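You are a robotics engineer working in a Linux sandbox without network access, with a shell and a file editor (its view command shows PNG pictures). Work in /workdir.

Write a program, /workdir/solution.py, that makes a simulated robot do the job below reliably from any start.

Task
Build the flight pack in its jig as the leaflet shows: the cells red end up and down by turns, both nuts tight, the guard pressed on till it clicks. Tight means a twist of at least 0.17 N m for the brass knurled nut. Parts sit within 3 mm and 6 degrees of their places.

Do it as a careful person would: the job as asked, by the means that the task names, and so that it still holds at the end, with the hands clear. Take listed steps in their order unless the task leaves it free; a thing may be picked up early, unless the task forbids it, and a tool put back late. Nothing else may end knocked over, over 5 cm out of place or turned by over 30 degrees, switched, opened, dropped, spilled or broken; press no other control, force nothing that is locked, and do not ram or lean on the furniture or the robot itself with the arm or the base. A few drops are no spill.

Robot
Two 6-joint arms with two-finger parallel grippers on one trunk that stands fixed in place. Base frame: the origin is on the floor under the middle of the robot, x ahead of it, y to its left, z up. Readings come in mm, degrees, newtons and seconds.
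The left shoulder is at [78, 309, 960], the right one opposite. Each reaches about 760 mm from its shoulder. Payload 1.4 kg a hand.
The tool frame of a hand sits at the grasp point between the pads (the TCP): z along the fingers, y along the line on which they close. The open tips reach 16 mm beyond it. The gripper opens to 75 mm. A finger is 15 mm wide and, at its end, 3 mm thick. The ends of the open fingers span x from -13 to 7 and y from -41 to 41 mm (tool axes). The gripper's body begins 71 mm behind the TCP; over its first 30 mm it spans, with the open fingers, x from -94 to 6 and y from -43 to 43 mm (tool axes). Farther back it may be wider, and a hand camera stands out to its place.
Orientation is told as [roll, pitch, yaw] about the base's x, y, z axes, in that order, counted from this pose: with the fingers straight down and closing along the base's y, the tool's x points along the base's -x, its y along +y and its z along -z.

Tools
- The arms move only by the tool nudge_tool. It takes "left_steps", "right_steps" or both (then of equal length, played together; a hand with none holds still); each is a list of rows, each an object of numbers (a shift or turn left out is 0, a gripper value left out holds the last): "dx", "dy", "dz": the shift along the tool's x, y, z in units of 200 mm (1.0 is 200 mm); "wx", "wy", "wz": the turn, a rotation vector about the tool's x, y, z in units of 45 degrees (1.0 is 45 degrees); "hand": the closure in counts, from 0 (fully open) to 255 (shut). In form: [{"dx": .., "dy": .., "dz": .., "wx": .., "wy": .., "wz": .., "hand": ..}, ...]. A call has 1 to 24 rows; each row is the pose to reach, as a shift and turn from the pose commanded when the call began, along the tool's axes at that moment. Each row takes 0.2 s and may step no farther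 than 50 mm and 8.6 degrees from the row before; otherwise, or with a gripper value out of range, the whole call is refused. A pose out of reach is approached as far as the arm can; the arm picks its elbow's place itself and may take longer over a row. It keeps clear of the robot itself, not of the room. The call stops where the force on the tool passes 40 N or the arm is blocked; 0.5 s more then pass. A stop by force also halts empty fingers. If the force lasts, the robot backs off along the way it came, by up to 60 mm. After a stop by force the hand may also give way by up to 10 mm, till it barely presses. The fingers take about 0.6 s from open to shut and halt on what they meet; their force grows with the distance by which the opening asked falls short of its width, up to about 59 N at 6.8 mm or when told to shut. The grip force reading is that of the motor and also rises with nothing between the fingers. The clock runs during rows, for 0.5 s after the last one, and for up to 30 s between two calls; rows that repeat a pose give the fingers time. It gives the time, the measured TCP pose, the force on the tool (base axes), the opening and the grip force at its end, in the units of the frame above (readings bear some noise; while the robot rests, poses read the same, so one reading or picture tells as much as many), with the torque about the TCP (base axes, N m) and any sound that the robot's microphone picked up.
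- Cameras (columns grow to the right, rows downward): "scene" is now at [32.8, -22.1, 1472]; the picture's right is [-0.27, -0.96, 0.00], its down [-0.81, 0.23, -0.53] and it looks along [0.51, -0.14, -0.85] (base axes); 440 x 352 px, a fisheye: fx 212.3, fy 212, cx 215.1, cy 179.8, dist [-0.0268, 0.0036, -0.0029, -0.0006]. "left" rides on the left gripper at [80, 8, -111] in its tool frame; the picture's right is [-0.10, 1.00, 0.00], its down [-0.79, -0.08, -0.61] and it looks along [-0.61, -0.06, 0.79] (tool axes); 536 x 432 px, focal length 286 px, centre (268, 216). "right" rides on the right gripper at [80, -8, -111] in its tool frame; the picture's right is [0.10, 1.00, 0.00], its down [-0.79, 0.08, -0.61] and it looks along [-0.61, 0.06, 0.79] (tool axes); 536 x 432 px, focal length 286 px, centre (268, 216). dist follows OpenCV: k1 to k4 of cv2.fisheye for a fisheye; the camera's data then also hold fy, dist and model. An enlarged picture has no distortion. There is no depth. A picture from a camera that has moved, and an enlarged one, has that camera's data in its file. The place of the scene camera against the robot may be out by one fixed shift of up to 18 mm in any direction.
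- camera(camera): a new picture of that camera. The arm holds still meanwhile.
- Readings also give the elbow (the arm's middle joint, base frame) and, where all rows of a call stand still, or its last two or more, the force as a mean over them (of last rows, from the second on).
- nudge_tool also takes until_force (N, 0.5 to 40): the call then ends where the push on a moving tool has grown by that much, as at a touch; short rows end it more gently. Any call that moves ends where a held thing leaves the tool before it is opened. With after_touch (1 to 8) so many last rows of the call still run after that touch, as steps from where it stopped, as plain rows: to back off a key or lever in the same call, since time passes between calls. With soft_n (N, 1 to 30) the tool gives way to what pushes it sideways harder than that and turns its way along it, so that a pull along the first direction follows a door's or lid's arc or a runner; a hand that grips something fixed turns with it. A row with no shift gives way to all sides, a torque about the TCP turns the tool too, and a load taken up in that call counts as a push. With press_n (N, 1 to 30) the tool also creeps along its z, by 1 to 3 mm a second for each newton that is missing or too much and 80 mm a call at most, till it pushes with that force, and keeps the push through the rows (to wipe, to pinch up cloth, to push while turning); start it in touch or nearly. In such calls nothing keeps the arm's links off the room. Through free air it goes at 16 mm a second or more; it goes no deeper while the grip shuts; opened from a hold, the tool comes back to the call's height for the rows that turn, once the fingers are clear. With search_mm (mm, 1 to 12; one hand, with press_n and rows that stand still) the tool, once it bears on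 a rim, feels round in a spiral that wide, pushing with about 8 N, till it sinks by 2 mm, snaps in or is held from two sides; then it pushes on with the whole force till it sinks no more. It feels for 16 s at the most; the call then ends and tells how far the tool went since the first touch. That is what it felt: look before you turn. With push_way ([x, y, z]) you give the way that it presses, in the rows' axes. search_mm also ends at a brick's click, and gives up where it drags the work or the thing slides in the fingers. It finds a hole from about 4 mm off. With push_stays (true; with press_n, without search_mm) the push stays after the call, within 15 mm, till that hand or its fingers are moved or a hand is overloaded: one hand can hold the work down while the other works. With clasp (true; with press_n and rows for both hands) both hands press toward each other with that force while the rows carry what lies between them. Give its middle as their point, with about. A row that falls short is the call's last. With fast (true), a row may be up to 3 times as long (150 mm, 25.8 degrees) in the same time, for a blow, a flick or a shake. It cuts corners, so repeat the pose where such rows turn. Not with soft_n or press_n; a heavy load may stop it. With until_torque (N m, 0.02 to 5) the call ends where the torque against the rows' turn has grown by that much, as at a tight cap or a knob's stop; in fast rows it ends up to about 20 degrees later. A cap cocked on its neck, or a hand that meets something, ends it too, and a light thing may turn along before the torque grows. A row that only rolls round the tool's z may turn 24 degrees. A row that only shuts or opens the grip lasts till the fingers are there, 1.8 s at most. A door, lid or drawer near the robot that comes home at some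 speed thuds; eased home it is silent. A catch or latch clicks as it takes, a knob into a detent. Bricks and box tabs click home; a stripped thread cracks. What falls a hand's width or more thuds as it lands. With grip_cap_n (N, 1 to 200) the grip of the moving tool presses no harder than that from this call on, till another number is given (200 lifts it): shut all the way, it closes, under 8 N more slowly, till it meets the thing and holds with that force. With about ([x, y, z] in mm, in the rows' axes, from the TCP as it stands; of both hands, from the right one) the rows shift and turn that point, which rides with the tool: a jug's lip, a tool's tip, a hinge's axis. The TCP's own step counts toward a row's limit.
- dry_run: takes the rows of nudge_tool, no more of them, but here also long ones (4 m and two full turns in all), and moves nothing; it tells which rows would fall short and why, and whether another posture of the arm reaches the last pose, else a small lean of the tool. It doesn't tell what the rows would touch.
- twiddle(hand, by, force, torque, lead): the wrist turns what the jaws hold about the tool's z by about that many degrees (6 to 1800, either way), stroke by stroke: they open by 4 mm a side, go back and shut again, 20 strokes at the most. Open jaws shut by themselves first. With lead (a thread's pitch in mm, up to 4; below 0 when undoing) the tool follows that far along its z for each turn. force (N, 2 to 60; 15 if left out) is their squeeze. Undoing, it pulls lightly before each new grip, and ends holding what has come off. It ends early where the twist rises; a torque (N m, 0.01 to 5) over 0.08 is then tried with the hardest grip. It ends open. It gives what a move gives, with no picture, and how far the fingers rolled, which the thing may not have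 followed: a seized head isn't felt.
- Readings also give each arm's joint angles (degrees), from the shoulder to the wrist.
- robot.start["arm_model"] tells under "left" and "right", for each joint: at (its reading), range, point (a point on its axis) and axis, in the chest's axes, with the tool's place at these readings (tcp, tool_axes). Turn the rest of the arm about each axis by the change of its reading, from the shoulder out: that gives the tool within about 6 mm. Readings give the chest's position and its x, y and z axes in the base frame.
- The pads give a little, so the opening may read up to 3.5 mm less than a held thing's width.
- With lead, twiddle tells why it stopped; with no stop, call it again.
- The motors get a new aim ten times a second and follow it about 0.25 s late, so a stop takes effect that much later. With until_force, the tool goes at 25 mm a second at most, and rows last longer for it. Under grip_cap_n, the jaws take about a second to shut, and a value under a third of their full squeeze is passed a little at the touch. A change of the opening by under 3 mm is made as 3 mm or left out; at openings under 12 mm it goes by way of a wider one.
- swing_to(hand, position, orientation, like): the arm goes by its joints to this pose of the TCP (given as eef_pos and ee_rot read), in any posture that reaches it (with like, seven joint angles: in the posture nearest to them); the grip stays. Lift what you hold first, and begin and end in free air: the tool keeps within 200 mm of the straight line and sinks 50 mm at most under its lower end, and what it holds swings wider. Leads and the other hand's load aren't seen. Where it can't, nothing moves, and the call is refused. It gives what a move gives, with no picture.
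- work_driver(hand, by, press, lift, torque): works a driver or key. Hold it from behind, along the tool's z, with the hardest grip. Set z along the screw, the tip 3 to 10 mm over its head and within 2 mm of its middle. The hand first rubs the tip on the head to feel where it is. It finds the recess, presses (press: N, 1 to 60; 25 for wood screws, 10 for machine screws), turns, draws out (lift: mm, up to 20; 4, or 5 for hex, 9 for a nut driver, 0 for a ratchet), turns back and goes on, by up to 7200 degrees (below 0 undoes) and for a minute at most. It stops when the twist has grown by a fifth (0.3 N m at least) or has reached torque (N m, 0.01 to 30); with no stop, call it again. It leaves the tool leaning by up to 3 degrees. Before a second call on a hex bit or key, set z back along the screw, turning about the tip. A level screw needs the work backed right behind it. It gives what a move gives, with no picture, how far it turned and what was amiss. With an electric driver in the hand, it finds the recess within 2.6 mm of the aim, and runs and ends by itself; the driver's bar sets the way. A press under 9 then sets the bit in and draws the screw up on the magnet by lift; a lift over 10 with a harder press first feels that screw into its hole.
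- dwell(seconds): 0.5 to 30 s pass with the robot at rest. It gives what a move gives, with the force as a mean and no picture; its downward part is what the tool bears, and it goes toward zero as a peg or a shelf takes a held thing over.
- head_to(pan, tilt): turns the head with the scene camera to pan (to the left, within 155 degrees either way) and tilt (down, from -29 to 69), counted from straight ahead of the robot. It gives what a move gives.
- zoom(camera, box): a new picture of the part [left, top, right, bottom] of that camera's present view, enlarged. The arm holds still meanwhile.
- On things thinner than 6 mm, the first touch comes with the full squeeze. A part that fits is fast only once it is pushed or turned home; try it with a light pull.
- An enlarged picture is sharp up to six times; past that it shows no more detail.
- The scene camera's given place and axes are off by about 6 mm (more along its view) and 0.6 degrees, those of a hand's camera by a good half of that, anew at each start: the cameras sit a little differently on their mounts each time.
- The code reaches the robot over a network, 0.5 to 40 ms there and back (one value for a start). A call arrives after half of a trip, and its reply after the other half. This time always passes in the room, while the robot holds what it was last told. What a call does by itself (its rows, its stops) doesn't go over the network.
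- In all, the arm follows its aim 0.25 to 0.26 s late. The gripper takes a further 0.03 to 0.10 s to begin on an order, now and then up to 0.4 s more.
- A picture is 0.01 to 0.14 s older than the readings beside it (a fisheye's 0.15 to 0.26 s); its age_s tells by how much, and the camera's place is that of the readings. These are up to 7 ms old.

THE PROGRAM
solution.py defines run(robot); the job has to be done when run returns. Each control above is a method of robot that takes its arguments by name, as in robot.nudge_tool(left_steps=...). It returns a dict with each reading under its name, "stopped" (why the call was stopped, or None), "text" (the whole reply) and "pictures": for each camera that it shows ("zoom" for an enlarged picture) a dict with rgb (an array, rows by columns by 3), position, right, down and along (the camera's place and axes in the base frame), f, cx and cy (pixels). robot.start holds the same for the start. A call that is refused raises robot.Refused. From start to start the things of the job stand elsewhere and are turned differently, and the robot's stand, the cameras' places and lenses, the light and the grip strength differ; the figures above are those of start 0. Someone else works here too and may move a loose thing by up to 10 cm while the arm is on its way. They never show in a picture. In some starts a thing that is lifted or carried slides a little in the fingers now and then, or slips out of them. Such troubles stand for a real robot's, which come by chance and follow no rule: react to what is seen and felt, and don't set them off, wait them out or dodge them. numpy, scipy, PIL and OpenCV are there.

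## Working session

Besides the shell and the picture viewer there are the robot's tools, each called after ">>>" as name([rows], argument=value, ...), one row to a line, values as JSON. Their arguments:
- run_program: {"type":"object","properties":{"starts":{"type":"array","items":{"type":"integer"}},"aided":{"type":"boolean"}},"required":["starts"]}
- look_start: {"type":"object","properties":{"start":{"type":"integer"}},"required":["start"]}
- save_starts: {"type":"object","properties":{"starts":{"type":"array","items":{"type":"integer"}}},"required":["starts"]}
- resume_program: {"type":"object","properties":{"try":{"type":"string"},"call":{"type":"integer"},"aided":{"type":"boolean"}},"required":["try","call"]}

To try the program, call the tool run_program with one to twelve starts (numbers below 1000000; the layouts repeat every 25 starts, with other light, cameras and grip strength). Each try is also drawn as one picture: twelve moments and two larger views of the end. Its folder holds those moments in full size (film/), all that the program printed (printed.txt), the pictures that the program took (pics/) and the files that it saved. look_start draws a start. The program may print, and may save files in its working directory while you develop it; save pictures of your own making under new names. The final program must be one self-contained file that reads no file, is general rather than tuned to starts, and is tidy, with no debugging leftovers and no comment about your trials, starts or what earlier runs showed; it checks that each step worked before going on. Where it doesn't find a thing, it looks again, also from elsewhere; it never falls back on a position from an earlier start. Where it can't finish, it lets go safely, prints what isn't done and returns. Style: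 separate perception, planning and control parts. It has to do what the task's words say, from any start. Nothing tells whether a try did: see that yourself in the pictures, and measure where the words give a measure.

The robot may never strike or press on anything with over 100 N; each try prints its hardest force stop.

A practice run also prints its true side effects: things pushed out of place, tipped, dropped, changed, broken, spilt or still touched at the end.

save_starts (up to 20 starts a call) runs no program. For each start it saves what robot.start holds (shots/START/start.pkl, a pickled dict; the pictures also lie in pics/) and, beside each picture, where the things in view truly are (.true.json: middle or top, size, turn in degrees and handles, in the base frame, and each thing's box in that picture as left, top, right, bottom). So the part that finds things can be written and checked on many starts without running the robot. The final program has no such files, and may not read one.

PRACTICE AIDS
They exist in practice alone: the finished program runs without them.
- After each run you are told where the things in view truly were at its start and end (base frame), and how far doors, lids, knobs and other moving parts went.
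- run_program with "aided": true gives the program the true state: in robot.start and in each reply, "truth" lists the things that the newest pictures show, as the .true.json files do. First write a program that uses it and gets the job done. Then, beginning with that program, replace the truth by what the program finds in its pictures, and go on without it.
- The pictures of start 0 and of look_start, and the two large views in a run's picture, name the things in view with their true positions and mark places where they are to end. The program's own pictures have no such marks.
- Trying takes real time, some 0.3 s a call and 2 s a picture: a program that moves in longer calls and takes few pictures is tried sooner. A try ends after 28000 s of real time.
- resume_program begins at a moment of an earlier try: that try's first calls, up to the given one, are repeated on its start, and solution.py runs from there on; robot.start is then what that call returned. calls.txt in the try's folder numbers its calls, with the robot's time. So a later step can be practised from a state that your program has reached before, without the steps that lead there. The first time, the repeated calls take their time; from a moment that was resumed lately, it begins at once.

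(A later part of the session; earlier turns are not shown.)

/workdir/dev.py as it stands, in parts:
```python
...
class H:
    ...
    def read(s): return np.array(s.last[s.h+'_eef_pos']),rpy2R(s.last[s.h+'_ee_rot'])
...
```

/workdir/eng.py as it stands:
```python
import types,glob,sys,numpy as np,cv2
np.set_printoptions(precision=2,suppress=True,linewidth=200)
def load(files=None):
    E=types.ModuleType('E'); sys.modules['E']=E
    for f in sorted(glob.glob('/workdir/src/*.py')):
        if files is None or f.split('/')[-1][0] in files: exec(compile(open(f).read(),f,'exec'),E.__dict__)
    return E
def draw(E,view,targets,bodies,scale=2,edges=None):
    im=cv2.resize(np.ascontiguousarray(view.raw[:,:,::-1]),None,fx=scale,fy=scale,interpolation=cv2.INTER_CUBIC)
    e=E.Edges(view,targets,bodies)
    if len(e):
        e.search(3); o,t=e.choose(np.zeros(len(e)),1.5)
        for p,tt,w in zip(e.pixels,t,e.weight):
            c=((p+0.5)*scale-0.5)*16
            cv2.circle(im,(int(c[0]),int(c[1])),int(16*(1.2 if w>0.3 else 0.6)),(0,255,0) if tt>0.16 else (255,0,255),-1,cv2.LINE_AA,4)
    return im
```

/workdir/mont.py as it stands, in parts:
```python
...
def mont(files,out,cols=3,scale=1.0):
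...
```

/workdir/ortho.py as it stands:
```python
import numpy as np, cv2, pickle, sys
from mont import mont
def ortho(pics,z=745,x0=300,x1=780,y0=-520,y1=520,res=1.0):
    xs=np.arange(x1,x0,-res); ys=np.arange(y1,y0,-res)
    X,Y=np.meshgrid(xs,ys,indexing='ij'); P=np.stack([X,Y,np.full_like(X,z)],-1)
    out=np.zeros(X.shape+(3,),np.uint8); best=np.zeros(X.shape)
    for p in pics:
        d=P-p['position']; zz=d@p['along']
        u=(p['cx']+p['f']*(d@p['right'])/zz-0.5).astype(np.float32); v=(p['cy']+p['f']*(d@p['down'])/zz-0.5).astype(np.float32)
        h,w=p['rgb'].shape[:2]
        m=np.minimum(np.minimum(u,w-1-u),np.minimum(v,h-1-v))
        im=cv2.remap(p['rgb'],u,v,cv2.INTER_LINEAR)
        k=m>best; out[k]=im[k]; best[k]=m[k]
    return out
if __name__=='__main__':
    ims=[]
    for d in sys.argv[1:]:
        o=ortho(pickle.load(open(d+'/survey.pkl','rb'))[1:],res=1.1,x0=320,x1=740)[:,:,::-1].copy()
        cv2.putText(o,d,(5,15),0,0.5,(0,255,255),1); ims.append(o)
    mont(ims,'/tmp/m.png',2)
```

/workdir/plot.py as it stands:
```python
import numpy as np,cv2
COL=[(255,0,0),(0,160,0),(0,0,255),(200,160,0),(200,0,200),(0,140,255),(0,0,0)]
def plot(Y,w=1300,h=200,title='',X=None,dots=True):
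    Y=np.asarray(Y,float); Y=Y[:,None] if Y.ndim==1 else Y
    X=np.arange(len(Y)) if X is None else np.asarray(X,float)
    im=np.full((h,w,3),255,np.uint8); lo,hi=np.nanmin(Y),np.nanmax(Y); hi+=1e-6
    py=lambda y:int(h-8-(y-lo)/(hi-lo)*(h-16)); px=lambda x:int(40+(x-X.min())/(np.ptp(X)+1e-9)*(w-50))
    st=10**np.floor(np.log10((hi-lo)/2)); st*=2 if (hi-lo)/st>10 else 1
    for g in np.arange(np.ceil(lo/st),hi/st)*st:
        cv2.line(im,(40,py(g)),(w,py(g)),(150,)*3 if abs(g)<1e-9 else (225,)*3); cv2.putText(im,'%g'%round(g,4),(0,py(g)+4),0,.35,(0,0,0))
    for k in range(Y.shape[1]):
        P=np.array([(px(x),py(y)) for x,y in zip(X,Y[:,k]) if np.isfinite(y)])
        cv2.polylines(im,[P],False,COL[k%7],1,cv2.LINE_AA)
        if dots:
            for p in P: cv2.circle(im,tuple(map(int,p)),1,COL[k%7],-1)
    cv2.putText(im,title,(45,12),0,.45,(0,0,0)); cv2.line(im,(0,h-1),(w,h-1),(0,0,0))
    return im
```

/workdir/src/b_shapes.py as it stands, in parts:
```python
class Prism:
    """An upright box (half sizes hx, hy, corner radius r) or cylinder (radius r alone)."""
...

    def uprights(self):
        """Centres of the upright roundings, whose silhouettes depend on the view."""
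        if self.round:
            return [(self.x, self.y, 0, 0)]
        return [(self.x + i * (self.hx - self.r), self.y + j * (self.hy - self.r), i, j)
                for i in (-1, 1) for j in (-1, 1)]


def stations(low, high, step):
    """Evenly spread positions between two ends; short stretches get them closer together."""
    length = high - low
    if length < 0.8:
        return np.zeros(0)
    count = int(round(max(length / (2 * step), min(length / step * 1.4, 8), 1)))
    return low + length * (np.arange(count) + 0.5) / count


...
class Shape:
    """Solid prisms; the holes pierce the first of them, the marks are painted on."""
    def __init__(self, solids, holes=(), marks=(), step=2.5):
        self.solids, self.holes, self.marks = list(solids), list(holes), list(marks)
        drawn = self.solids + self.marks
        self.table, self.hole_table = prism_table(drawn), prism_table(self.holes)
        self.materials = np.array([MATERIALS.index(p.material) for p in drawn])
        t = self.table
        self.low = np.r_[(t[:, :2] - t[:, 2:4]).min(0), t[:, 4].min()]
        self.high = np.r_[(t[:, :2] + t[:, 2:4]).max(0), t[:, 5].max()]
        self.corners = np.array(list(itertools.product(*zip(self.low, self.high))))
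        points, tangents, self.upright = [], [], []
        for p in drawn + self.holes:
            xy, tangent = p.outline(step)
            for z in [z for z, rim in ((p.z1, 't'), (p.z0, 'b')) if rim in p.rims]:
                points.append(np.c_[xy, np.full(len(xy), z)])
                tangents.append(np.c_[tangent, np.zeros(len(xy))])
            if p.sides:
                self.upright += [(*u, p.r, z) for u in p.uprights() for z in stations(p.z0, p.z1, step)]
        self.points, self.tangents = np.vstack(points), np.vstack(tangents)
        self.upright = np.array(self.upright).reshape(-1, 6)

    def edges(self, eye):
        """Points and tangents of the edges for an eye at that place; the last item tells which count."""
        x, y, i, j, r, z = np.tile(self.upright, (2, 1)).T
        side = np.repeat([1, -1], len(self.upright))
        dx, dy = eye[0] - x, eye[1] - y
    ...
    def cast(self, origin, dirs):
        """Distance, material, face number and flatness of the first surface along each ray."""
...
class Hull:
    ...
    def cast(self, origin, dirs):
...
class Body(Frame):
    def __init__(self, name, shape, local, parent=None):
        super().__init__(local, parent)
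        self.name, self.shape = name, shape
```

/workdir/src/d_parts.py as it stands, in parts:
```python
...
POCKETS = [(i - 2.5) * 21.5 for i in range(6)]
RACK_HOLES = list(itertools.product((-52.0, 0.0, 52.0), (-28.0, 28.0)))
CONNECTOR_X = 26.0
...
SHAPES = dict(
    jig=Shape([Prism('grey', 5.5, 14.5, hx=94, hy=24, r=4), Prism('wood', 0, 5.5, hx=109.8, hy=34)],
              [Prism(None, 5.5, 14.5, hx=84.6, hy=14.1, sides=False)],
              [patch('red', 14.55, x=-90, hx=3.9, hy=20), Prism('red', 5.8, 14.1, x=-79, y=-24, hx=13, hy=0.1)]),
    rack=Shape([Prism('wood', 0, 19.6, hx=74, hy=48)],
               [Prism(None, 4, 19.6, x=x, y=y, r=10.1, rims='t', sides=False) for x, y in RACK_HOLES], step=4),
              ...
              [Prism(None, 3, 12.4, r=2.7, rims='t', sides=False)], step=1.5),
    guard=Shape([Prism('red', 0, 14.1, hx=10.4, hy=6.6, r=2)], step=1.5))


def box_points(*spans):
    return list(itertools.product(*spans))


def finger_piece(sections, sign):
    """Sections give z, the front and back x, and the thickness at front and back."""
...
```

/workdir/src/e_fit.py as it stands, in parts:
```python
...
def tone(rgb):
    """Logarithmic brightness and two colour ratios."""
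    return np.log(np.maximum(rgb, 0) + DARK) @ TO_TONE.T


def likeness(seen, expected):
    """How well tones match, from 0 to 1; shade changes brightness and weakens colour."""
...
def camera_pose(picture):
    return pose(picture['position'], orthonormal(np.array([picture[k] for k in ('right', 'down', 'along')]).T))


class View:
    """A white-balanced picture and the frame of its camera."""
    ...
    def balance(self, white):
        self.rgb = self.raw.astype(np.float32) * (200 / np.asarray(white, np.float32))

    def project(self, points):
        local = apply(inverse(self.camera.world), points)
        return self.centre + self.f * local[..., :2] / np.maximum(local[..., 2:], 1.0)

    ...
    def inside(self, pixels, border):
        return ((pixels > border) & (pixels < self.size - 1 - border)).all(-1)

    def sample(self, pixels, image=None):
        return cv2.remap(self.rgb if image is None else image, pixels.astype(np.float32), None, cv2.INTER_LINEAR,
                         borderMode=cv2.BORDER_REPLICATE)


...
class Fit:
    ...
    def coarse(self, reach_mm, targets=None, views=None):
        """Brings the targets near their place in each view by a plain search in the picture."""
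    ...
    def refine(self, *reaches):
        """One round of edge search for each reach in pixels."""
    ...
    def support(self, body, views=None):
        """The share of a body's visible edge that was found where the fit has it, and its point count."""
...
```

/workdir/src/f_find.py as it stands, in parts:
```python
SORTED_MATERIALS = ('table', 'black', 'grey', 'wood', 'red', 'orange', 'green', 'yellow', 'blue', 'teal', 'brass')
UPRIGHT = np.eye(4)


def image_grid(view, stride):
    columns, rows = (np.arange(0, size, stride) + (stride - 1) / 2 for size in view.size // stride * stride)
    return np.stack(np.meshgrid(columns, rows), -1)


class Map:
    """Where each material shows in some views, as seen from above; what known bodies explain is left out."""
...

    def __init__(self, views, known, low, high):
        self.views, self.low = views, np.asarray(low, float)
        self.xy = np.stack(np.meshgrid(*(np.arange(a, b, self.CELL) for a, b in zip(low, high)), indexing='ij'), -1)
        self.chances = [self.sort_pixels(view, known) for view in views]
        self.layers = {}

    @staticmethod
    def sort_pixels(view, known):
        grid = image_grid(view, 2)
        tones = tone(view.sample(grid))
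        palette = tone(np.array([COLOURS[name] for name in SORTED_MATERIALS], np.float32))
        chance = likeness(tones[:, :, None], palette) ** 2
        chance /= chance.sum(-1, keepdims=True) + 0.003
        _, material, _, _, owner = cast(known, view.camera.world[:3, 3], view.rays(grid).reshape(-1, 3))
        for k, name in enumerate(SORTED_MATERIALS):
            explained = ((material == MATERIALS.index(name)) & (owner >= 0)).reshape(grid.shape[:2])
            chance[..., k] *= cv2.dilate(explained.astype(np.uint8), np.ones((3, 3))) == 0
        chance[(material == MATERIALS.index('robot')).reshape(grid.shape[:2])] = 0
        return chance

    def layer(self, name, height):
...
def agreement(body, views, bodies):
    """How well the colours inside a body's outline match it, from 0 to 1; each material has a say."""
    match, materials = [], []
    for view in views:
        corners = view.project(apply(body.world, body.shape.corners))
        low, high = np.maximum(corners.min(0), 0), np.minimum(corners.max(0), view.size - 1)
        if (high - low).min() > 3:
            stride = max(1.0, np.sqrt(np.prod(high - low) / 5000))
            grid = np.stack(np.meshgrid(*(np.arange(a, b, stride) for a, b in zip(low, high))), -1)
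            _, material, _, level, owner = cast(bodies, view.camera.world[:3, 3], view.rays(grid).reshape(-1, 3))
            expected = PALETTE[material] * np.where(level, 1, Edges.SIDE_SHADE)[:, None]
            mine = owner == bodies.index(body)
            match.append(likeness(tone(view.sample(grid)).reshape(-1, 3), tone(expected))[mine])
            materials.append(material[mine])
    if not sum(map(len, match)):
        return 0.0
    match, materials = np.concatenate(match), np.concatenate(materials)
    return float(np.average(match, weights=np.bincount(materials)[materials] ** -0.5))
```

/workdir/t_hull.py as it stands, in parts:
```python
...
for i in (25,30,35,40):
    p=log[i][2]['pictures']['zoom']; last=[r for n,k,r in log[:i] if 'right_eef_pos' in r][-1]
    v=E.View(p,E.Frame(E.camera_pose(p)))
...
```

View /tmp/m.png

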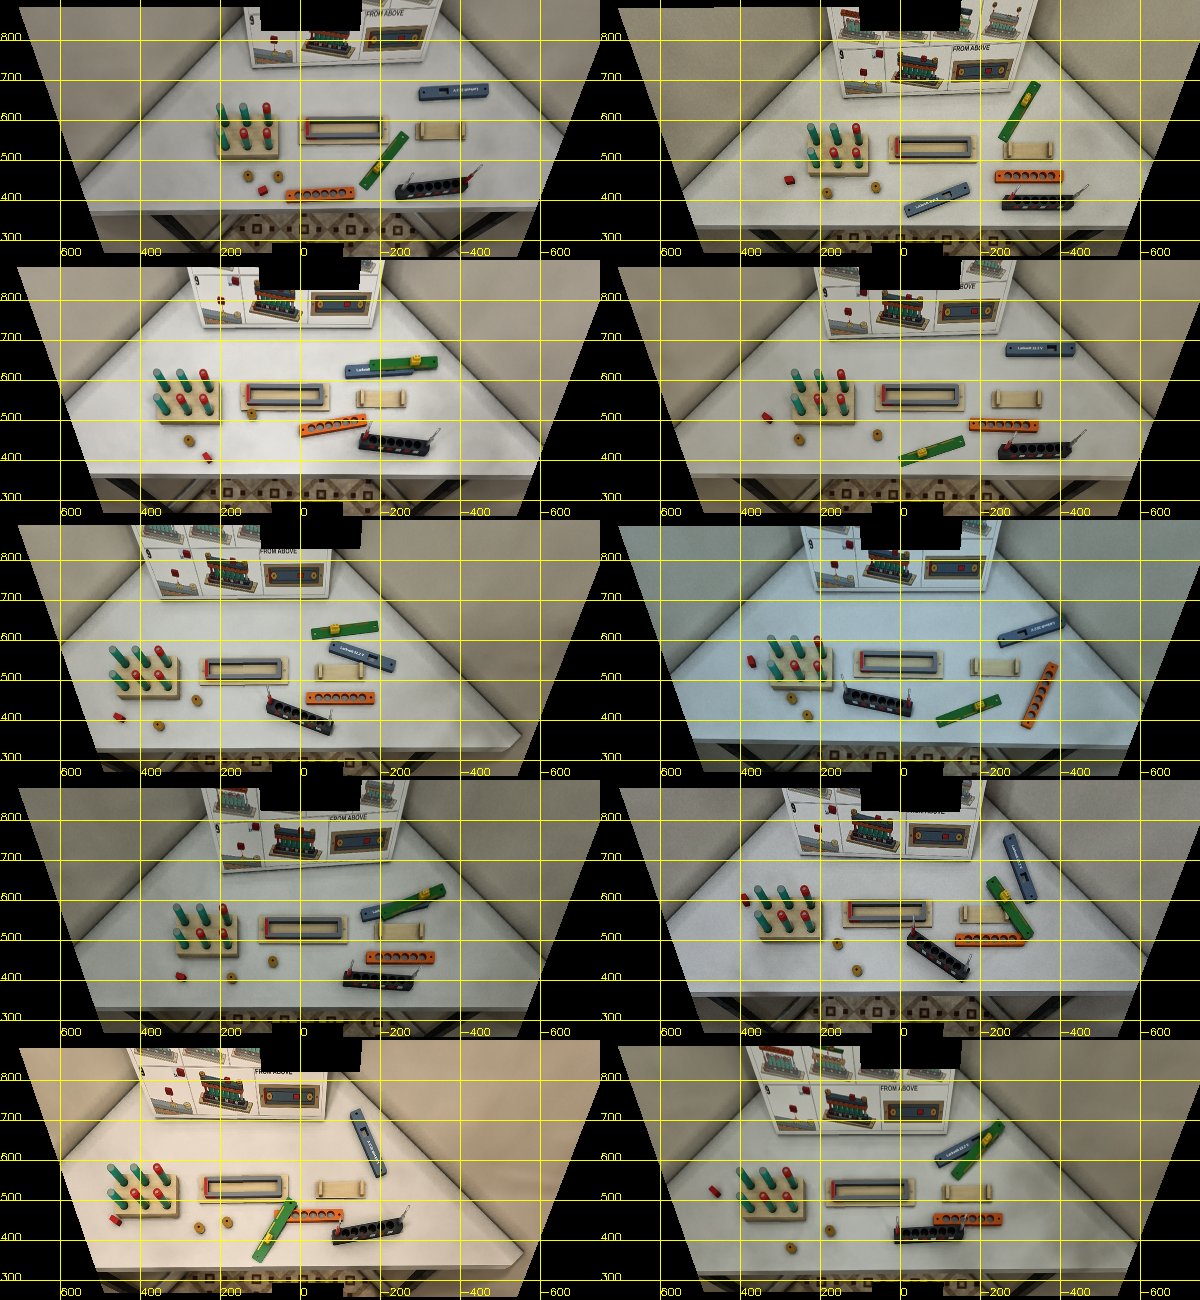

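```bash
cd /workdir
python3 - <<'E'
s=open('src/b_shapes.py').read()
s=s.replace('''        self.upright = np.array(self.upright).reshape(-1, 6)

    def edges(self, eye):
        """Points and tangents''','''        self.upright = np.array(self.upright).reshape(-1, 6)
        self.skin = np.vstack([p.skin(max(step, 4.0)) for p in self.solids])
        self.centre = (self.low + self.high) / 2

    def edges(self, eye):
        """Points and tangents''')
s=s.replace('''    def uprights(self):''','''    def skin(self, step):
        """Points spread over the surface."""
        x, y, z = (np.linspace(low, high, int((high - low) / step) + 2)
                   for low, high in ((-self.hx, self.hx), (-self.hy, self.hy), (self.z0, self.z1)))
        if self.round:
            rim, face = self.outline(step)[0], np.array(box_points(x, y))
            face = face[np.hypot(*face.T) < self.r]
        else:
            rim = np.array(box_points(x, y[[0, -1]]) + box_points(x[[0, -1]], y)) + (self.x, self.y)
            face = np.array(box_points(x[1:-1], y[1:-1])).reshape(-1, 2)
        rings = [(rim, height) for height in z] + [(face + (self.x, self.y), height) for height in z[[0, -1]]]
        return np.vstack([np.c_[xy, np.full(len(xy), height)] for xy, height in rings])

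    def uprights(self):''')
s=s.replace('''def stations(low''','''def box_points(*spans):
    return list(itertools.product(*spans))


def stations(low''')
s=s.replace("np.array(list(itertools.product(*zip(self.low, self.high))))","np.array(box_points(*zip(self.low, self.high)))")
s=s.replace('''        self.name, self.shape = name, shape
''','''        self.name, self.shape = name, shape

    @property
    def centre(self):
        return apply(self.world, self.shape.centre)

    @property
    def outline(self):
        return apply(self.world, self.shape.corners)
''')
open('src/b_shapes.py','w').write(s)
s=open('src/d_parts.py').read()
s=s.replace('''def box_points(*spans):
    return list(itertools.product(*spans))


''','')
s=s.replace("RACK_HOLES = list(itertools.product((-52.0, 0.0, 52.0), (-28.0, 28.0)))","RACK_HOLES = box_points((-52.0, 0.0, 52.0), (-28.0, 28.0))")
s=s.replace('''    guard=Shape([Prism('red', 0, 14.1, hx=10.4, hy=6.6, r=2)], step=1.5))
''','''    guard=Shape([Prism('red', 0, 14.1, hx=10.4, hy=6.6, r=2)], step=1.5),
    leaflet=Shape([Prism('table', 0, 290, y=5, hx=220, hy=5)], step=14))

# How many times a shape looks the same in a full turn about its z; 0 for a round one.
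SYMMETRY = dict(jig=1, rack=2, stand=2, shell=1, cell=0, spacer=2, board=1, cover=1, nut=0, guard=2)


def resting(name, turn):
    """The pose of a shape that is turned over like that and lies on the plane z = 0, its middle over the origin."""
    shape, axes = SHAPES[name], rot(np.array(turn) * DEG)
    middle = axes @ shape.centre
    return pose((-middle[0], -middle[1], -(shape.corners @ axes.T)[:, 2].min()), axes)


UPRIGHT, OVER, SIDEWAYS = (0, 0, 0), (180, 0, 0), (90, 0, 0)
''')
open('src/d_parts.py','w').write(s)
s=open('src/f_find.py').read()
s=s.replace("UPRIGHT = np.eye(4)\n","")
s=s.replace('''    def __init__(self, views, known, low, high):
        self.views, self.low = views, np.asarray(low, float)
        self.xy = np.stack(np.meshgrid(*(np.arange(a, b, self.CELL) for a, b in zip(low, high)), indexing='ij'), -1)
        self.chances = [self.sort_pixels(view, known) for view in views]
        self.layers = {}

    @staticmethod
    def sort_pixels(view, known):
        grid = image_grid(view, 2)
        tones = tone(view.sample(grid))
        palette = tone(np.array([COLOURS[name] for name in SORTED_MATERIALS], np.float32))
        chance = likeness(tones[:, :, None], palette) ** 2
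        chance /= chance.sum(-1, keepdims=True) + 0.003
        _, material, _, _, owner = cast(known, view.camera.world[:3, 3], view.rays(grid).reshape(-1, 3))
        for k, name in enumerate(SORTED_MATERIALS):
            explained = ((material == MATERIALS.index(name)) & (owner >= 0)).reshape(grid.shape[:2])
            chance[..., k] *= cv2.dilate(explained.astype(np.uint8), np.ones((3, 3))) == 0
        chance[(material == MATERIALS.index('robot')).reshape(grid.shape[:2])] = 0
        return chance
''','''    def __init__(self, views, low, high):
        self.views = views
        self.xy = np.stack(np.meshgrid(*(np.arange(a, b, self.CELL) for a, b in zip(low, high)), indexing='ij'), -1)
        palette = tone(np.array([COLOURS[name] for name in SORTED_MATERIALS], np.float32))
        self.chances, self.layers = [], {}
        for view in views:
            chance = likeness(tone(view.sample(image_grid(view, 2)))[:, :, None], palette) ** 2
            self.chances.append(chance / (chance.sum(-1, keepdims=True) + 0.003))

    def explain(self, bodies):
        self.layers = {}
        for view, chance in zip(self.views, self.chances):
            rays = view.rays(image_grid(view, 2)).reshape(-1, 3)
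            _, material, _, _, owner = cast(bodies, view.camera.world[:3, 3], rays)
            material = np.where(owner >= 0, material, -1).reshape(chance.shape[:2])
            for k, name in enumerate(SORTED_MATERIALS):
                explained = np.isin(material, [MATERIALS.index(m) for m in (name, 'robot', *LOOKALIKES.get(name, ()))])
                chance[..., k] *= cv2.dilate(explained.astype(np.uint8), np.ones((3, 3))) == 0

    def dark_line(self, start, way, across, length, turns, slides):
        """The nearest marked dark line on the table from a start; it runs square to the way, give or take the turns."""
        along, lines = np.arange(-length / 2, length / 2, 6.0), []
        for turn, slide in itertools.product(turns, slides):
            axes = rot(UP * (way + turn))
            points = start + np.array(box_points(across, along + slide, [0])) @ axes.T
            light = np.full(len(points), np.nan)
            for view in self.views:
                pixels = view.project(points)
                seen = tone(view.sample(pixels.reshape(len(across), -1, 2)))[..., 0].ravel()
                light = np.where(view.inside(pixels, 0), seen, light)
            light = light.reshape(len(across), -1)
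            dip = np.nan_to_num(np.clip(np.minimum(light[:-8], light[8:]) - light[4:-4], -0.05, 0.15)).mean(1)
            lines += [(d, a, pose(start + axes @ (a, slide, 0), axes)) for d, a in zip(dip, across[4:-4])]
        strongest = max(line[0] for line in lines)
        nearest = min(a for d, a, _ in lines if d >= 0.6 * strongest)
        return max((line for line in lines if line[1] <= nearest + 8), key=lambda line: line[0])[2]
''')
s=s.replace("""'teal', 'brass')
""","""'teal', 'brass')
LOOKALIKES = dict(brass=('wood', 'gold', 'copper', 'yellow', 'orange'), red=('orange',), blue=('grey',),
                  green=('teal',), teal=('green',), black=('grey',))
""")
s=s.replace("view.project(apply(body.world, body.shape.corners))","view.project(body.outline)")
open('src/f_find.py','w').write(s)
E
cat > src/g_scene.py <<'E'
FLAT = spread((6, 6, 0.01), (0.01, 0.01, 6))
PROPPED = spread((6, 6, 8), (6, 4, 6))
LOOSE_PARTS = ('shell', 'board', 'spacer', 'cover', 'nut', 'nut', 'guard')


class Trouble(Exception):
    """A step did not work out as planned."""


def fisheye_pixels(picture, directions):
    """Where directions in a fisheye camera's axes show in its picture."""
    across = np.hypot(directions[:, 0], directions[:, 1])
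    angle = np.arctan2(across, directions[:, 2])
    radius = angle * (1 + sum(k * angle ** (2 * i + 2) for i, k in enumerate(picture['dist'])))
    flat = directions[:, :2] * (radius / np.maximum(across, 1e-9))[:, None]
    return flat * (picture['f'], picture['fy']) + (picture['cx'], picture['cy'])


def zoom_box(pixels, size, least):
    """A box of the picture's proportions round some pixels, at least that wide and inside the picture."""
    size = np.asarray(size, float)
    low, high = np.clip(pixels.min(0), 0, size), np.clip(pixels.max(0), 0, size)
    half = size / 2 * min(1, max(((high - low) / size).max(), least / size[0]))
    middle = np.clip((low + high) / 2, half, size - half)
    return [int(v) for v in np.r_[middle - half, middle + half]]


class Scene:
    """What is known of the things on the table, and the head camera that looks at them."""

    TILT_DEG = 58

    def __init__(self, robot):
        self.robot = robot
        self.bodies, self.walls, self.leaflet = [], [], None
        self.lens = self.head = self.camera = self.white = None

    def named(self, name):
        return [body for body in self.bodies if body.name == name]

    def aim_head(self):
        self.robot.head_to(pan=0, tilt=self.TILT_DEG)
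        self.robot.dwell(seconds=1)
        self.lens = self.robot.camera(camera='scene')['pictures']['scene']
        given = camera_pose(self.lens)
        self.head = Frame(pose(given[:3, 3]))
        self.camera = Frame(pose(axes=given[:3, :3]), self.head)

    def view(self, points, least=74):
        """An enlarged picture from the head that holds these points."""
        pixels = fisheye_pixels(self.lens, apply(inverse(self.camera.world), points))
        box = zoom_box(pixels, self.lens['rgb'].shape[1::-1], least)
        view = View(self.robot.zoom(camera='scene', box=box)['pictures']['zoom'], self.camera)
        if self.white is not None:
            view.balance(self.white)
        return view

    def overview(self):
        """Enlarged pictures of the whole table."""
        views = [self.view(np.array(box_points((340, 740), (y - 170, y + 170), [TABLE_Z]))) for y in (-330, 0, 330)]
        return views, Map(views, (300, -600), (770, 600))

    def find(self, name, chart, rests=(UPRIGHT,), others=()):
        """The best supported new body of that kind on a map, or None."""
        shape, turns = SHAPES[name], SYMMETRY[name]
        best, best_quality = None, 0.25
        for rest in rests:
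            step = 5 if shape.high[0] > 30 else 12
            yaws = np.arange(0, 360 / max(turns, 1) if turns or rest == SIDEWAYS else 1, step) * DEG
            candidates = chart.candidates(shape, resting(name, rest), yaws, 3)
            for score, place in candidates:
                if score < 0.7 * candidates[0][0]:
                    break
                body = Body(name, shape, place)
                quality = self.settle(body, chart.views, self.bodies + [*others, body], self.propped(body))
                if quality > best_quality:
                    best, best_quality = body, quality
        return best

    def propped(self, body):
        """Whether a board may lie on something else."""
        if body.name != 'board':
            return False
        back = inverse(body.world)
        return any((np.abs(apply(back @ other.world, other.shape.skin)[:, :2]) < (92, 22)).all(1).any()
                   for other in self.bodies if other is not body)

    def settle(self, body, views, bodies, propped=False):
        """Fits one body to the views and tells how well it is borne out, from 0 to 1."""
        stand = Frame(pose(body.centre * (1, 1, 0) + UP * TABLE_Z, rot(UP * yaw_of(body.world))))
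        body.attach(stand)
        fit = Fit(views, [body], bodies, {stand: PROPPED if propped else FLAT}).refine(10, 6, 3, 2)
        body.attach(None)
        share, count = fit.support(body)
        return share * min(1, count / 20) * agreement(body, views, bodies)

    def fill_rack(self, views):
        """A cell for each hole of the rack that shows one, the right way up."""
        rack, = self.named('rack')
        cells = [Body('cell', SHAPES['cell'], rack.world @ pose((x, y, 4))) for x, y in RACK_HOLES]
        self.bodies += cells
        for cell, (x, y) in zip(cells, RACK_HOLES):
            options = [rack.world @ pose((x, y, 4)) @ resting('cell', rest) for rest in (UPRIGHT, OVER)]
            scores = []
            for cell.local in options:
                scores.append(agreement(cell, views, self.bodies))
            cell.local = options[int(np.argmax(scores))]
            if max(scores) < 0.3:
                self.bodies.remove(cell)

    def survey(self):
        """Finds the fixtures, the parts and the edges of the room, and corrects the head camera's height and tilt."""
        views, chart = self.overview()
        for name in ('jig', 'rack', 'stand') + LOOSE_PARTS:
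            body = self.find(name, chart)
            if body is None and name in ('jig', 'rack'):
                raise Trouble(f'the {name} was not found')
            if body is not None:
                before = len(self.bodies)
                self.bodies.append(body)
                if name == 'rack':
                    self.fill_rack(views)
                chart.explain(self.bodies[before:])
        self.adjust(views)
        self.find_room(chart)
        return views

    def adjust(self, views):
        rack, = self.named('rack')
        free = {self.head: spread((0.01, 0.01, 12), (0.6, 0.6, 0.01))}
        for body in self.bodies:
            if body.name == 'cell':
                body.attach(rack)
            else:
                free[body] = PROPPED if self.propped(body) else FLAT * (3, 3, 1, 1, 1, 1)
        Fit(views, self.bodies, self.bodies, free).refine(5, 3, 2, 2)
        for cell in self.named('cell'):
            cell.attach(None)

    def find_room(self, chart):
        """The walls of the corner and the leaflet show as dark lines where they meet the table."""
        jig = self.named('jig')[0].world[:3, 3]
        self.walls = [chart.dark_line(jig, way * DEG, np.arange(280, 500, 2.5), 260, [0], [way * 6.5])
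                      for way in (-45, 45)]
        foot = chart.dark_line(jig, 0, np.arange(90, 240, 2.0), 430, np.arange(-6, 6.1) * DEG, np.arange(-40, 41, 10))
        self.leaflet = Body('leaflet', SHAPES['leaflet'], foot @ flat_pose(0, 0, 0, -90 * DEG))


E
cat > t_scene.py <<'E'
import eng,pickle,numpy as np,cv2,glob,json,time,sys
from mont import mont
from ortho import ortho
E=eng.load('abcdefg')
def truth(s):
    th={}
    for f in glob.glob(f'shots/{s}/pics/*.true.json'):
        for t in json.load(open(f))['things']: th[(t['name'],tuple(t['centre']))]=t
    return list(th.values())
NM=dict(cell='lithium cell',shell='cell shell',spacer='orange spacer frame',board='green contact board',cover='blue pack cover',nut='brass knurled nut',guard='red connector guard')
ims=[]
for s in map(int,sys.argv[1:]):
    L=pickle.load(open(f'runs/006_start{s}/survey.pkl','rb'))
    sc=E.Scene(None); g=E.camera_pose(L[1]); sc.head=E.Frame(E.pose(g[:3,3])); sc.camera=E.Frame(E.pose(axes=g[:3,:3]),sc.head)
    views=[E.View(p,sc.camera) for p in L[1:]]
    sc.overview=lambda:(views,E.Map(views,(300,-600),(770,600)))
    t0=time.time(); sc.survey(); T=truth(s)
    rows=[]
    for b in sc.bodies:
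        c=[t for t in T if t['name']==NM.get(b.name)]
        if c:
            t=min(c,key=lambda t:np.linalg.norm(t['centre']-b.centre))
            rows.append((b.name,b.centre-t['centre'],E.wrap(E.yaw_of(b.world)-t['yaw']*E.DEG,2*np.pi/(E.SYMMETRY[b.name] or 1e9))/E.DEG,E.tilt_of(b.world)/E.DEG-t['tilt']))
    m=np.median([r[1] for r in rows],0)
    print(s,'%.1fs'%(time.time()-t0),len(sc.bodies),'head',sc.head.local[:3,3]-g[:3,3],E.rotvec(sc.head.local[:3,:3])/E.DEG,'off',m,[(r[0],(r[1]-m).round(1).tolist(),round(r[2]),round(r[3])) for r in rows if np.abs(r[1]-m).max()>2.5 or abs(r[2])>2 or abs(r[3])>2])
    o=ortho([dict(p,position=sc.camera.world[:3,3],right=sc.camera.world[:3,0],down=sc.camera.world[:3,1],along=sc.camera.world[:3,2]) for p in L[1:]],z=740,res=2.5,x0=300,x1=850,y0=-750,y1=750)[:,:,::-1].copy()
    px=lambda p:(int((750-p[1])/2.5),int((850-p[0])/2.5))
    for w in sc.walls: cv2.line(o,px(E.apply(w,(0,-500,0))),px(E.apply(w,(0,500,0))),(0,255,255),1)
    cv2.line(o,px(E.apply(sc.leaflet.world,(-220,0,0))),px(E.apply(sc.leaflet.world,(220,0,0))),(0,0,255),1)
    ims.append(o)
mont(ims,'/tmp/m.png',2)
E
python3 t_scene.py 0 1 2 3 4 5 6 7 8 9
```

```text
0 9.7s 16 head [-0.   -0.   -3.04] [-0.16  0.41  0.  ] off [-0.24 -2.82  0.52] [('shell', [4.1, -2.1, -0.0], 1, 0), ('board', [1.5, 0.1, 1.0], 1, 2), ('cover', [4.7, 0.2, -0.7], 0, 0)]
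1 9.6s 15 head [-0.    0.    7.71] [ 0.29  0.11 -0.  ] off [ 3.41 -6.48  0.35] [('cell', [0.0, 51.0, 0.2], 0, 180)]
2 9.2s 16 head [ 0.    0.   -0.18] [-0.26  0.07  0.  ] off [-6.1  -1.37  0.5 ] [('board', [5.4, -1.4, -9.4], -2, 2), ('cover', [-1.8, 10.9, -0.6], 0, 0)]
3 8.7s 16 head [ 0.    0.   -6.72] [ 0.21 -0.27 -0.  ] off [ -3.9  -10.24   0.5 ] [('shell', [-4.2, 0.8, 0.0], 0, 0), ('spacer', [-2.9, 0.7, -0.6], 0, 0), ('cover', [-3.9, -0.9, -0.7], 0, 0)]
4 9.1s 16 head [-0.   -0.   -0.99] [ 0.34 -0.04 -0.  ] off [-4.54  3.59  0.5 ] []
5 9.4s 16 head [-0.   -0.   -2.72] [-0.36  0.12  0.  ] off [11.11  0.62  0.5 ] [('cell', [-0.6, -52.6, 0.0], 0, -180), ('board', [-4.6, 0.4, -0.8], -1, 0), ('spacer', [-6.8, 0.6, -0.6], 0, 0), ('cover', [-7.2, -1.7, -0.7], -1, 0)]
6 10.0s 16 head [ 0.   -0.   -0.49] [ 0.06  0.07 -0.  ] off [-3.63 -5.89  0.52] [('board', [7.7, -5.3, -12.3], 0, 1)]
7 9.7s 16 head [  0.    -0.   -10.26] [ 0.21 -0.02 -0.  ] off [-2.91 -1.56  0.5 ] [('board', [11.5, -4.9, -15.9], 2, 3)]
8 9.7s 16 head [ 0.   -0.   -5.22] [ 0.4   0.21 -0.  ] off [-7.23  3.97  0.52] [('cover', [2.8, 0.6, -0.7], 0, 0)]
9 8.5s 16 head [-0.    0.   -6.55] [-0.02 -0.19 -0.  ] off [-10.98   3.09   0.5 ] [('shell', [2.9, -0.5, 0.0], 0, 0), ('board', [10.3, 0.0, -8.6], 1, -3), ('spacer', [3.4, -0.3, -0.6], 0, 0), ('cover', [3.3, 1.8, -0.7], 1, 0)]
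```

View /tmp/m.png

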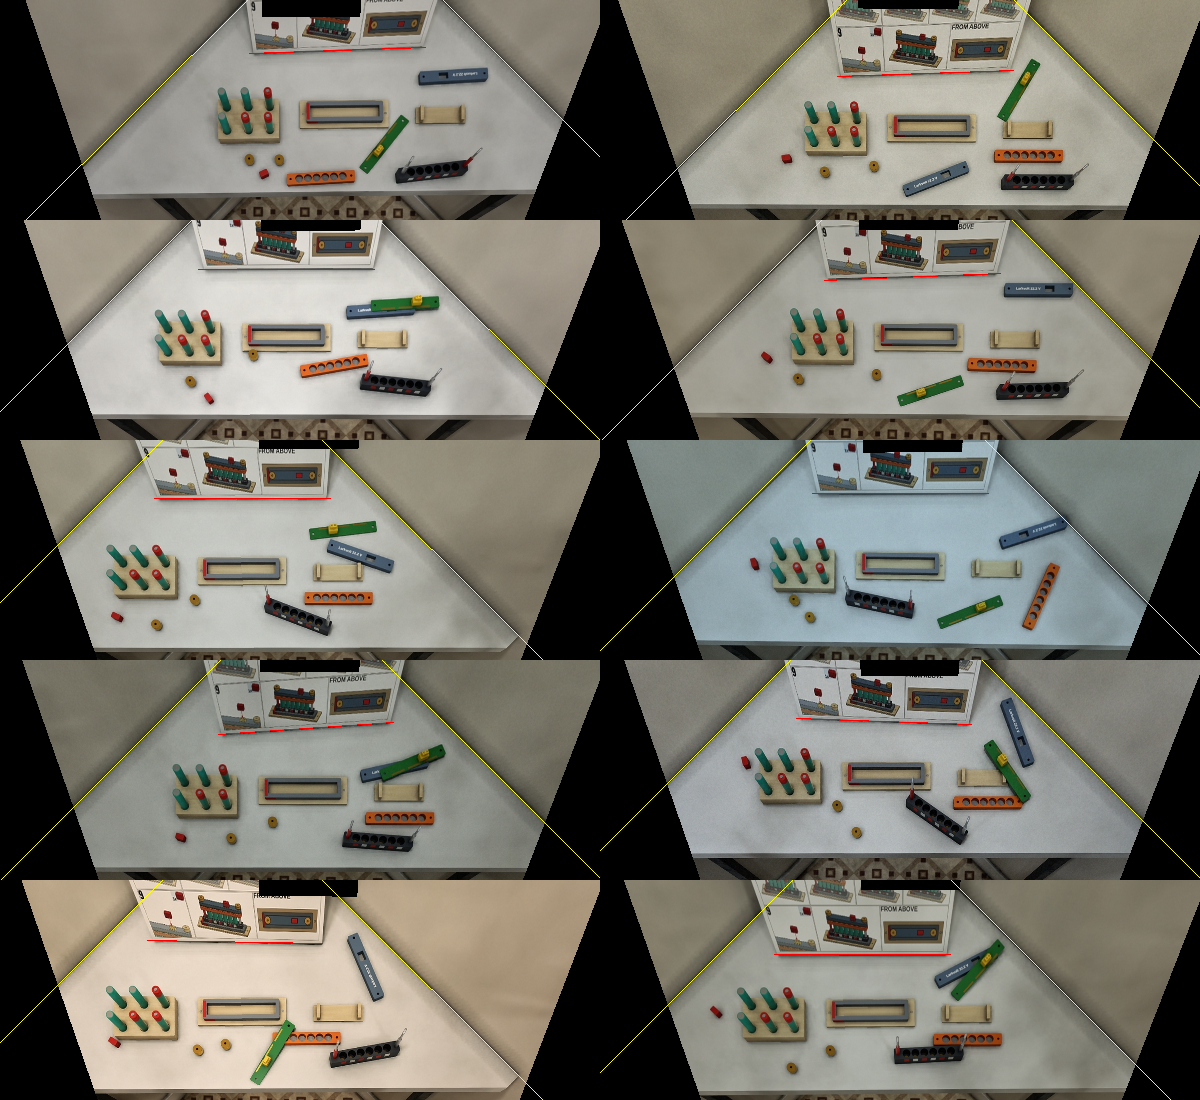

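```bash
cd /workdir; python3 - <<'E'
s=open('src/a_base.py').read()
s=s.replace("from scipy.spatial import ConvexHull","from scipy.optimize import linprog\nfrom scipy.spatial import ConvexHull")
open('src/a_base.py','w').write(s)
s=open('src/g_scene.py').read()
a=s.index("    def propped(self"); b=s.index("    def fill_rack")
s=s[:a]+'''    def raise_to(self, body, height):
        """Slides a body along the head camera's line of sight till its origin is at that height."""
        ray = body.local[:3, 3] - self.camera.world[:3, 3]
        body.local = shifted(body.local, ray * (TABLE_Z + height - body.local[2, 3]) / ray[2])

    def drape(self, board):
        """Lays the board on whatever is under it."""
        others = np.vstack([apply(b.world, b.shape.skin) for b in self.bodies if b is not board])
        for _ in range(3):
            flat = flat_pose(*board.local[:2, 3], TABLE_Z, yaw_of(board.local))
            under = apply(inverse(flat), others)
            under = np.vstack([under[(np.abs(under) < (84, 13.5, 26)).all(1)], board.shape.corners * (1, 1, 0)])
            x_slope, y_slope, height = linprog([6, 0, 1], -np.c_[under[:, :2], np.ones(len(under))], -under[:, 2],
                                               bounds=(None, None)).x
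            board.local = pose(board.local[:3, 3], flat[:3, :3] @ rot(np.arctan([y_slope, -x_slope, 0])))
            self.raise_to(board, height)

    def settle(self, body, views, bodies, freedom=FLAT):
        """Fits one body to the views and tells how well it is borne out, from 0 to 1."""
        stand = Frame(pose(body.centre, rot(UP * yaw_of(body.world))))
        body.attach(stand)
        fit = Fit(views, [body], bodies, {stand: freedom}).refine(10, 6, 3, 2)
        body.attach(None)
        share, count = fit.support(body)
        return share * min(1, count / 20) * agreement(body, views, bodies)

'''+s[b:]
s=s.replace('''                quality = self.settle(body, chart.views, self.bodies + [*others, body], self.propped(body))
''','''                if name == 'board':
                    self.raise_to(body, 14)
                quality = self.settle(body, chart.views, self.bodies + [*others, body],
                                      PROPPED if name == 'board' else FLAT)
''')
s=s.replace("PROPPED = spread((6, 6, 8), (6, 4, 6))","PROPPED = spread((6, 6, 0.5), (3, 4, 6))")
s=s.replace('''        self.adjust(views)
''','''        for board in self.named('board'):
            self.drape(board)
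        self.adjust(views)
''')
s=s.replace("free[body] = PROPPED if self.propped(body) else FLAT * (3, 3, 1, 1, 1, 1)","free[body] = (PROPPED if body.local[2, 3] > TABLE_Z + 0.5 else FLAT) * (3, 3, 1, 1, 1, 1)")
s=s.replace("if max(scores) < 0.3:","if max(scores) < 0.2:")
open('src/g_scene.py','w').write(s)
E
sed -i "s/len(sc.bodies),'head'/len(sc.bodies),[round(E.agreement(c,views,sc.bodies),2) for c in sc.named('cell')],'head'/" t_scene.py; python3 t_scene.py 1 2 6 7 8 9
```

```text
1 10.3s 16 [0.31, 0.37, 0.58, 0.35, 0.6, 0.63] head [-0.   -0.    7.85] [ 0.31  0.11 -0.  ] off [ 3.51 -6.2   0.52] [('cell', [0.1, 51.0, 0.0], 0, 180), ('board', [-2.9, -0.4, 0.8], 0, 0)]
2 9.6s 16 [0.37, 0.41, 0.62, 0.39, 0.61, 0.65] head [-0.   -0.   -0.02] [-0.28  0.09  0.  ] off [-6.36 -0.92  0.5 ] [('cover', [-1.7, 10.2, -0.6], 0, 0)]
6 9.7s 16 [0.35, 0.39, 0.6, 0.36, 0.59, 0.64] head [ 0.  -0.  -0.4] [ 0.07  0.08 -0.  ] off [-3.75 -5.85  0.52] []
7 9.9s 16 [0.37, 0.44, 0.58, 0.41, 0.57, 0.63] head [  0.     0.   -10.17] [ 0.22 -0.   -0.  ] off [-3.05 -1.32  0.52] [('board', [-0.9, -2.2, 3.1], -1, 26)]
8 9.6s 16 [0.33, 0.37, 0.6, 0.34, 0.59, 0.63] head [ 0.   -0.   -4.95] [ 0.44  0.24 -0.  ] off [-7.57  4.41  0.51] [('cover', [2.6, 0.6, -0.7], 0, 0)]
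9 9.6s 16 [0.37, 0.39, 0.6, 0.37, 0.58, 0.63] head [-0.   -0.   -6.52] [ 0.   -0.19 -0.  ] off [-11.04   3.3    0.5 ] [('shell', [2.9, -0.5, 0.0], 0, 0), ('board', [3.5, 1.8, -1.1], 1, 0), ('spacer', [3.3, -0.2, -0.6], 0, 0), ('cover', [3.2, 1.8, -0.7], 1, 0)]
```

```bash
cd /workdir; python3 - <<'E'
s=open('src/g_scene.py').read()
s=s.replace("bounds=(None, None)).x","bounds=[(-0.25, 0.25), (-0.1, 0.1), (0, None)]).x")
s=s.replace("(np.abs(under) < (84, 13.5, 26))","(np.abs(under) < (84, 15, 26))")
s=s.replace("{stand: freedom}).refine(10, 6, 3, 2)","{stand: freedom}).coarse(14).refine(8, 5, 3, 2)")
open('src/g_scene.py','w').write(s)
s=open('t_scene.py').read()
s=s.replace("    rows=[]\n","""    pickle.dump(([(b.name,b.world) for b in sc.bodies],sc.walls,sc.leaflet.world,sc.camera.world),open(f'/tmp/scene{s}.pkl','wb'))
    for v in views:
        gr=E.image_grid(v,1); _,mat,_,lev,own=E.cast(sc.bodies,v.camera.world[:3,3],v.rays(gr).reshape(-1,3))
        key=(own*100+mat*2+lev).reshape(gr.shape[:2]).astype(np.float32); inner=(cv2.erode(key,np.ones((3,3)))==cv2.dilate(key,np.ones((3,3)))).ravel()
        rgb=v.rgb.reshape(-1,3)
        for k in np.unique(key):
            m=(key.ravel()==k)&inner
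            if k>=0 and m.sum()>4:
                b=sc.bodies[int(k//100)]; ST.setdefault((b.name+('v' if b.world[2,2]<0 else ''),E.MATERIALS[int(k%100//2)],int(k%2)),[]).append(np.median(rgb[m],0))
    rows=[]
""").replace("ims=[]\n","ims=[];ST={}\n")
s+="for k in sorted(ST): print(k,np.median(ST[k],0).round(),np.std(ST[k],0).round())\n"
open('t_scene.py','w').write(s)
E
python3 t_scene.py 0 1 2 3 4 5 6 7 8 9 | cut -c1-60,100-300
```

```text
0 11.1s 16 [0.35, 0.39, 0.62, 0.39, 0.63, 0.67] head [ 0.   1.37 -2.78  0.5 ] [('shell', [4.1, -2.1, 0.0], 1, 0), ('board', [3.1, -0.3, -0.8], 1, 0), ('cover', [4.4, 0.3, -0.7], 0, 0)]
1 11.3s 16 [0.31, 0.37, 0.58, 0.35, 0.6, 0.63] head [-0.   0 -6.19  0.52] [('cell', [0.1, 51.0, 0.0], 0, 180), ('board', [-6.9, 1.6, 5.9], 0, 1)]
2 11.3s 16 [0.37, 0.41, 0.62, 0.39, 0.61, 0.65] head [-0.   6.39 -0.93  0.5 ] []
3 11.2s 16 [0.35, 0.38, 0.63, 0.33, 0.63, 0.65] head [ 0.   -3.9  -10.25   0.5 ] [('shell', [-4.2, 0.8, 0.0], 0, 0), ('spacer', [-2.9, 0.7, -0.6], 0, 0), ('cover', [-3.9, -0.9, -0.7], 0, 0)]
4 11.6s 16 [0.36, 0.39, 0.61, 0.35, 0.61, 0.62] head [-0.   4.54  3.57  0.5 ] []
5 11.4s 16 [0.4, 0.4, 0.63, 0.41, 0.62, 0.66] head [-0.   -011  0.61  0.5 ] [('cell', [-0.6, -52.6, 0.0], 0, -180), ('board', [-4.6, 0.4, -0.8], -1, 0), ('spacer', [-6.8, 0.6, -0.6], 0, 0), ('cover', [-7.2, -1.7, -0.7], -1, 0)]
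6 11.1s 16 [0.35, 0.39, 0.6, 0.36, 0.59, 0.64] head [ 0.   -.74 -5.85  0.52] []
7 11.6s 16 [0.37, 0.44, 0.58, 0.41, 0.57, 0.63] head [  0.   [-3.19 -0.61  0.5 ] []
8 12.4s 16 [0.33, 0.37, 0.6, 0.34, 0.59, 0.63] head [-0.    .56  4.42  0.51] [('cover', [2.6, 0.6, -0.7], 0, 0)]
9 11.6s 16 [0.37, 0.39, 0.6, 0.37, 0.58, 0.63] head [-0.   -1.16   3.31   0.5 ] [('shell', [2.9, -0.5, 0.0], 0, 0), ('board', [2.9, 2.4, -0.3], 1, -3), ('spacer', [3.3, -0.2, -0.6], 0, 0), ('cover', [3.2, 1.8, -0.7], 1, 0)]
('board', 'copper', 1) [123. 105.  37.] [36. 37. 24.]
('board', 'green', 1) [32. 99. 42.] [10. 10.  9.]
('board', 'yellow', 0) [132. 106.   9.] [20. 15.  4.]
('board', 'yellow', 1) [201. 169.  41.] [12. 14. 14.]
('cell', 'red', 0) [126.  24.  19.] [9. 3. 3.]
('cell', 'red', 1) [169.  35.  29.] [7. 3. 3.]
('cell', 'steel', 1) [155. 141. 139.] [ 9.  9. 10.]
('cell', 'teal', 0) [38. 82. 65.] [ 7. 11. 11.]
('cellv', 'steel', 1) [135. 134. 129.] [8. 8. 8.]
('cellv', 'teal', 0) [22. 86. 73.] [ 4.  9. 10.]
('cover', 'blue', 0) [34. 43. 55.] [ 8.  8. 10.]
('cover', 'blue', 1) [ 79.  98. 121.] [ 7.  8. 10.]
('guard', 'red', 0) [82. 15. 14.] [7. 2. 2.]
('guard', 'red', 1) [162.  31.  27.] [9. 5. 6.]
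('jig', 'grey', 0) [42. 40. 37.] [8. 7. 7.]
('jig', 'grey', 1) [108. 114. 124.] [6. 6. 6.]
('jig', 'red', 0) [78. 13.  8.] [8. 3. 3.]
('jig', 'red', 1) [169.  35.  31.] [4. 3. 4.]
('jig', 'wood', 0) [90. 78. 57.] [11. 10.  9.]
('jig', 'wood', 1) [181. 165. 132.] [8. 9. 9.]
('nut', 'brass', 0) [129.  98.  38.] [10.  8.  5.]
('nut', 'brass', 1) [143. 102.  31.] [9. 7. 4.]
('rack', 'wood', 0) [109.  97.  72.] [9. 7. 5.]
('rack', 'wood', 1) [179. 164. 130.] [6. 6. 6.]
('shell', 'black', 0) [17. 18. 19.] [6. 7. 7.]
('shell', 'black', 1) [43. 45. 50.] [5. 5. 5.]
('shell', 'gold', 1) [79. 59. 21.] [11.  9.  6.]
('shell', 'red', 0) [110.  30.  29.] [9. 7. 6.]
('shell', 'steel', 0) [106. 105. 106.] [14. 13. 13.]
('shell', 'steel', 1) [150. 149. 145.] [14. 12. 12.]
('shell', 'white', 0) [140. 142. 141.] [11. 11. 11.]
('spacer', 'orange', 0) [84. 33.  8.] [10.  6.  3.]
('spacer', 'orange', 1) [206.  98.  34.] [12.  7.  4.]
('stand', 'wood', 0) [92. 76. 50.] [7. 7. 6.]
('stand', 'wood', 1) [193. 175. 138.] [15. 14. 12.]
```

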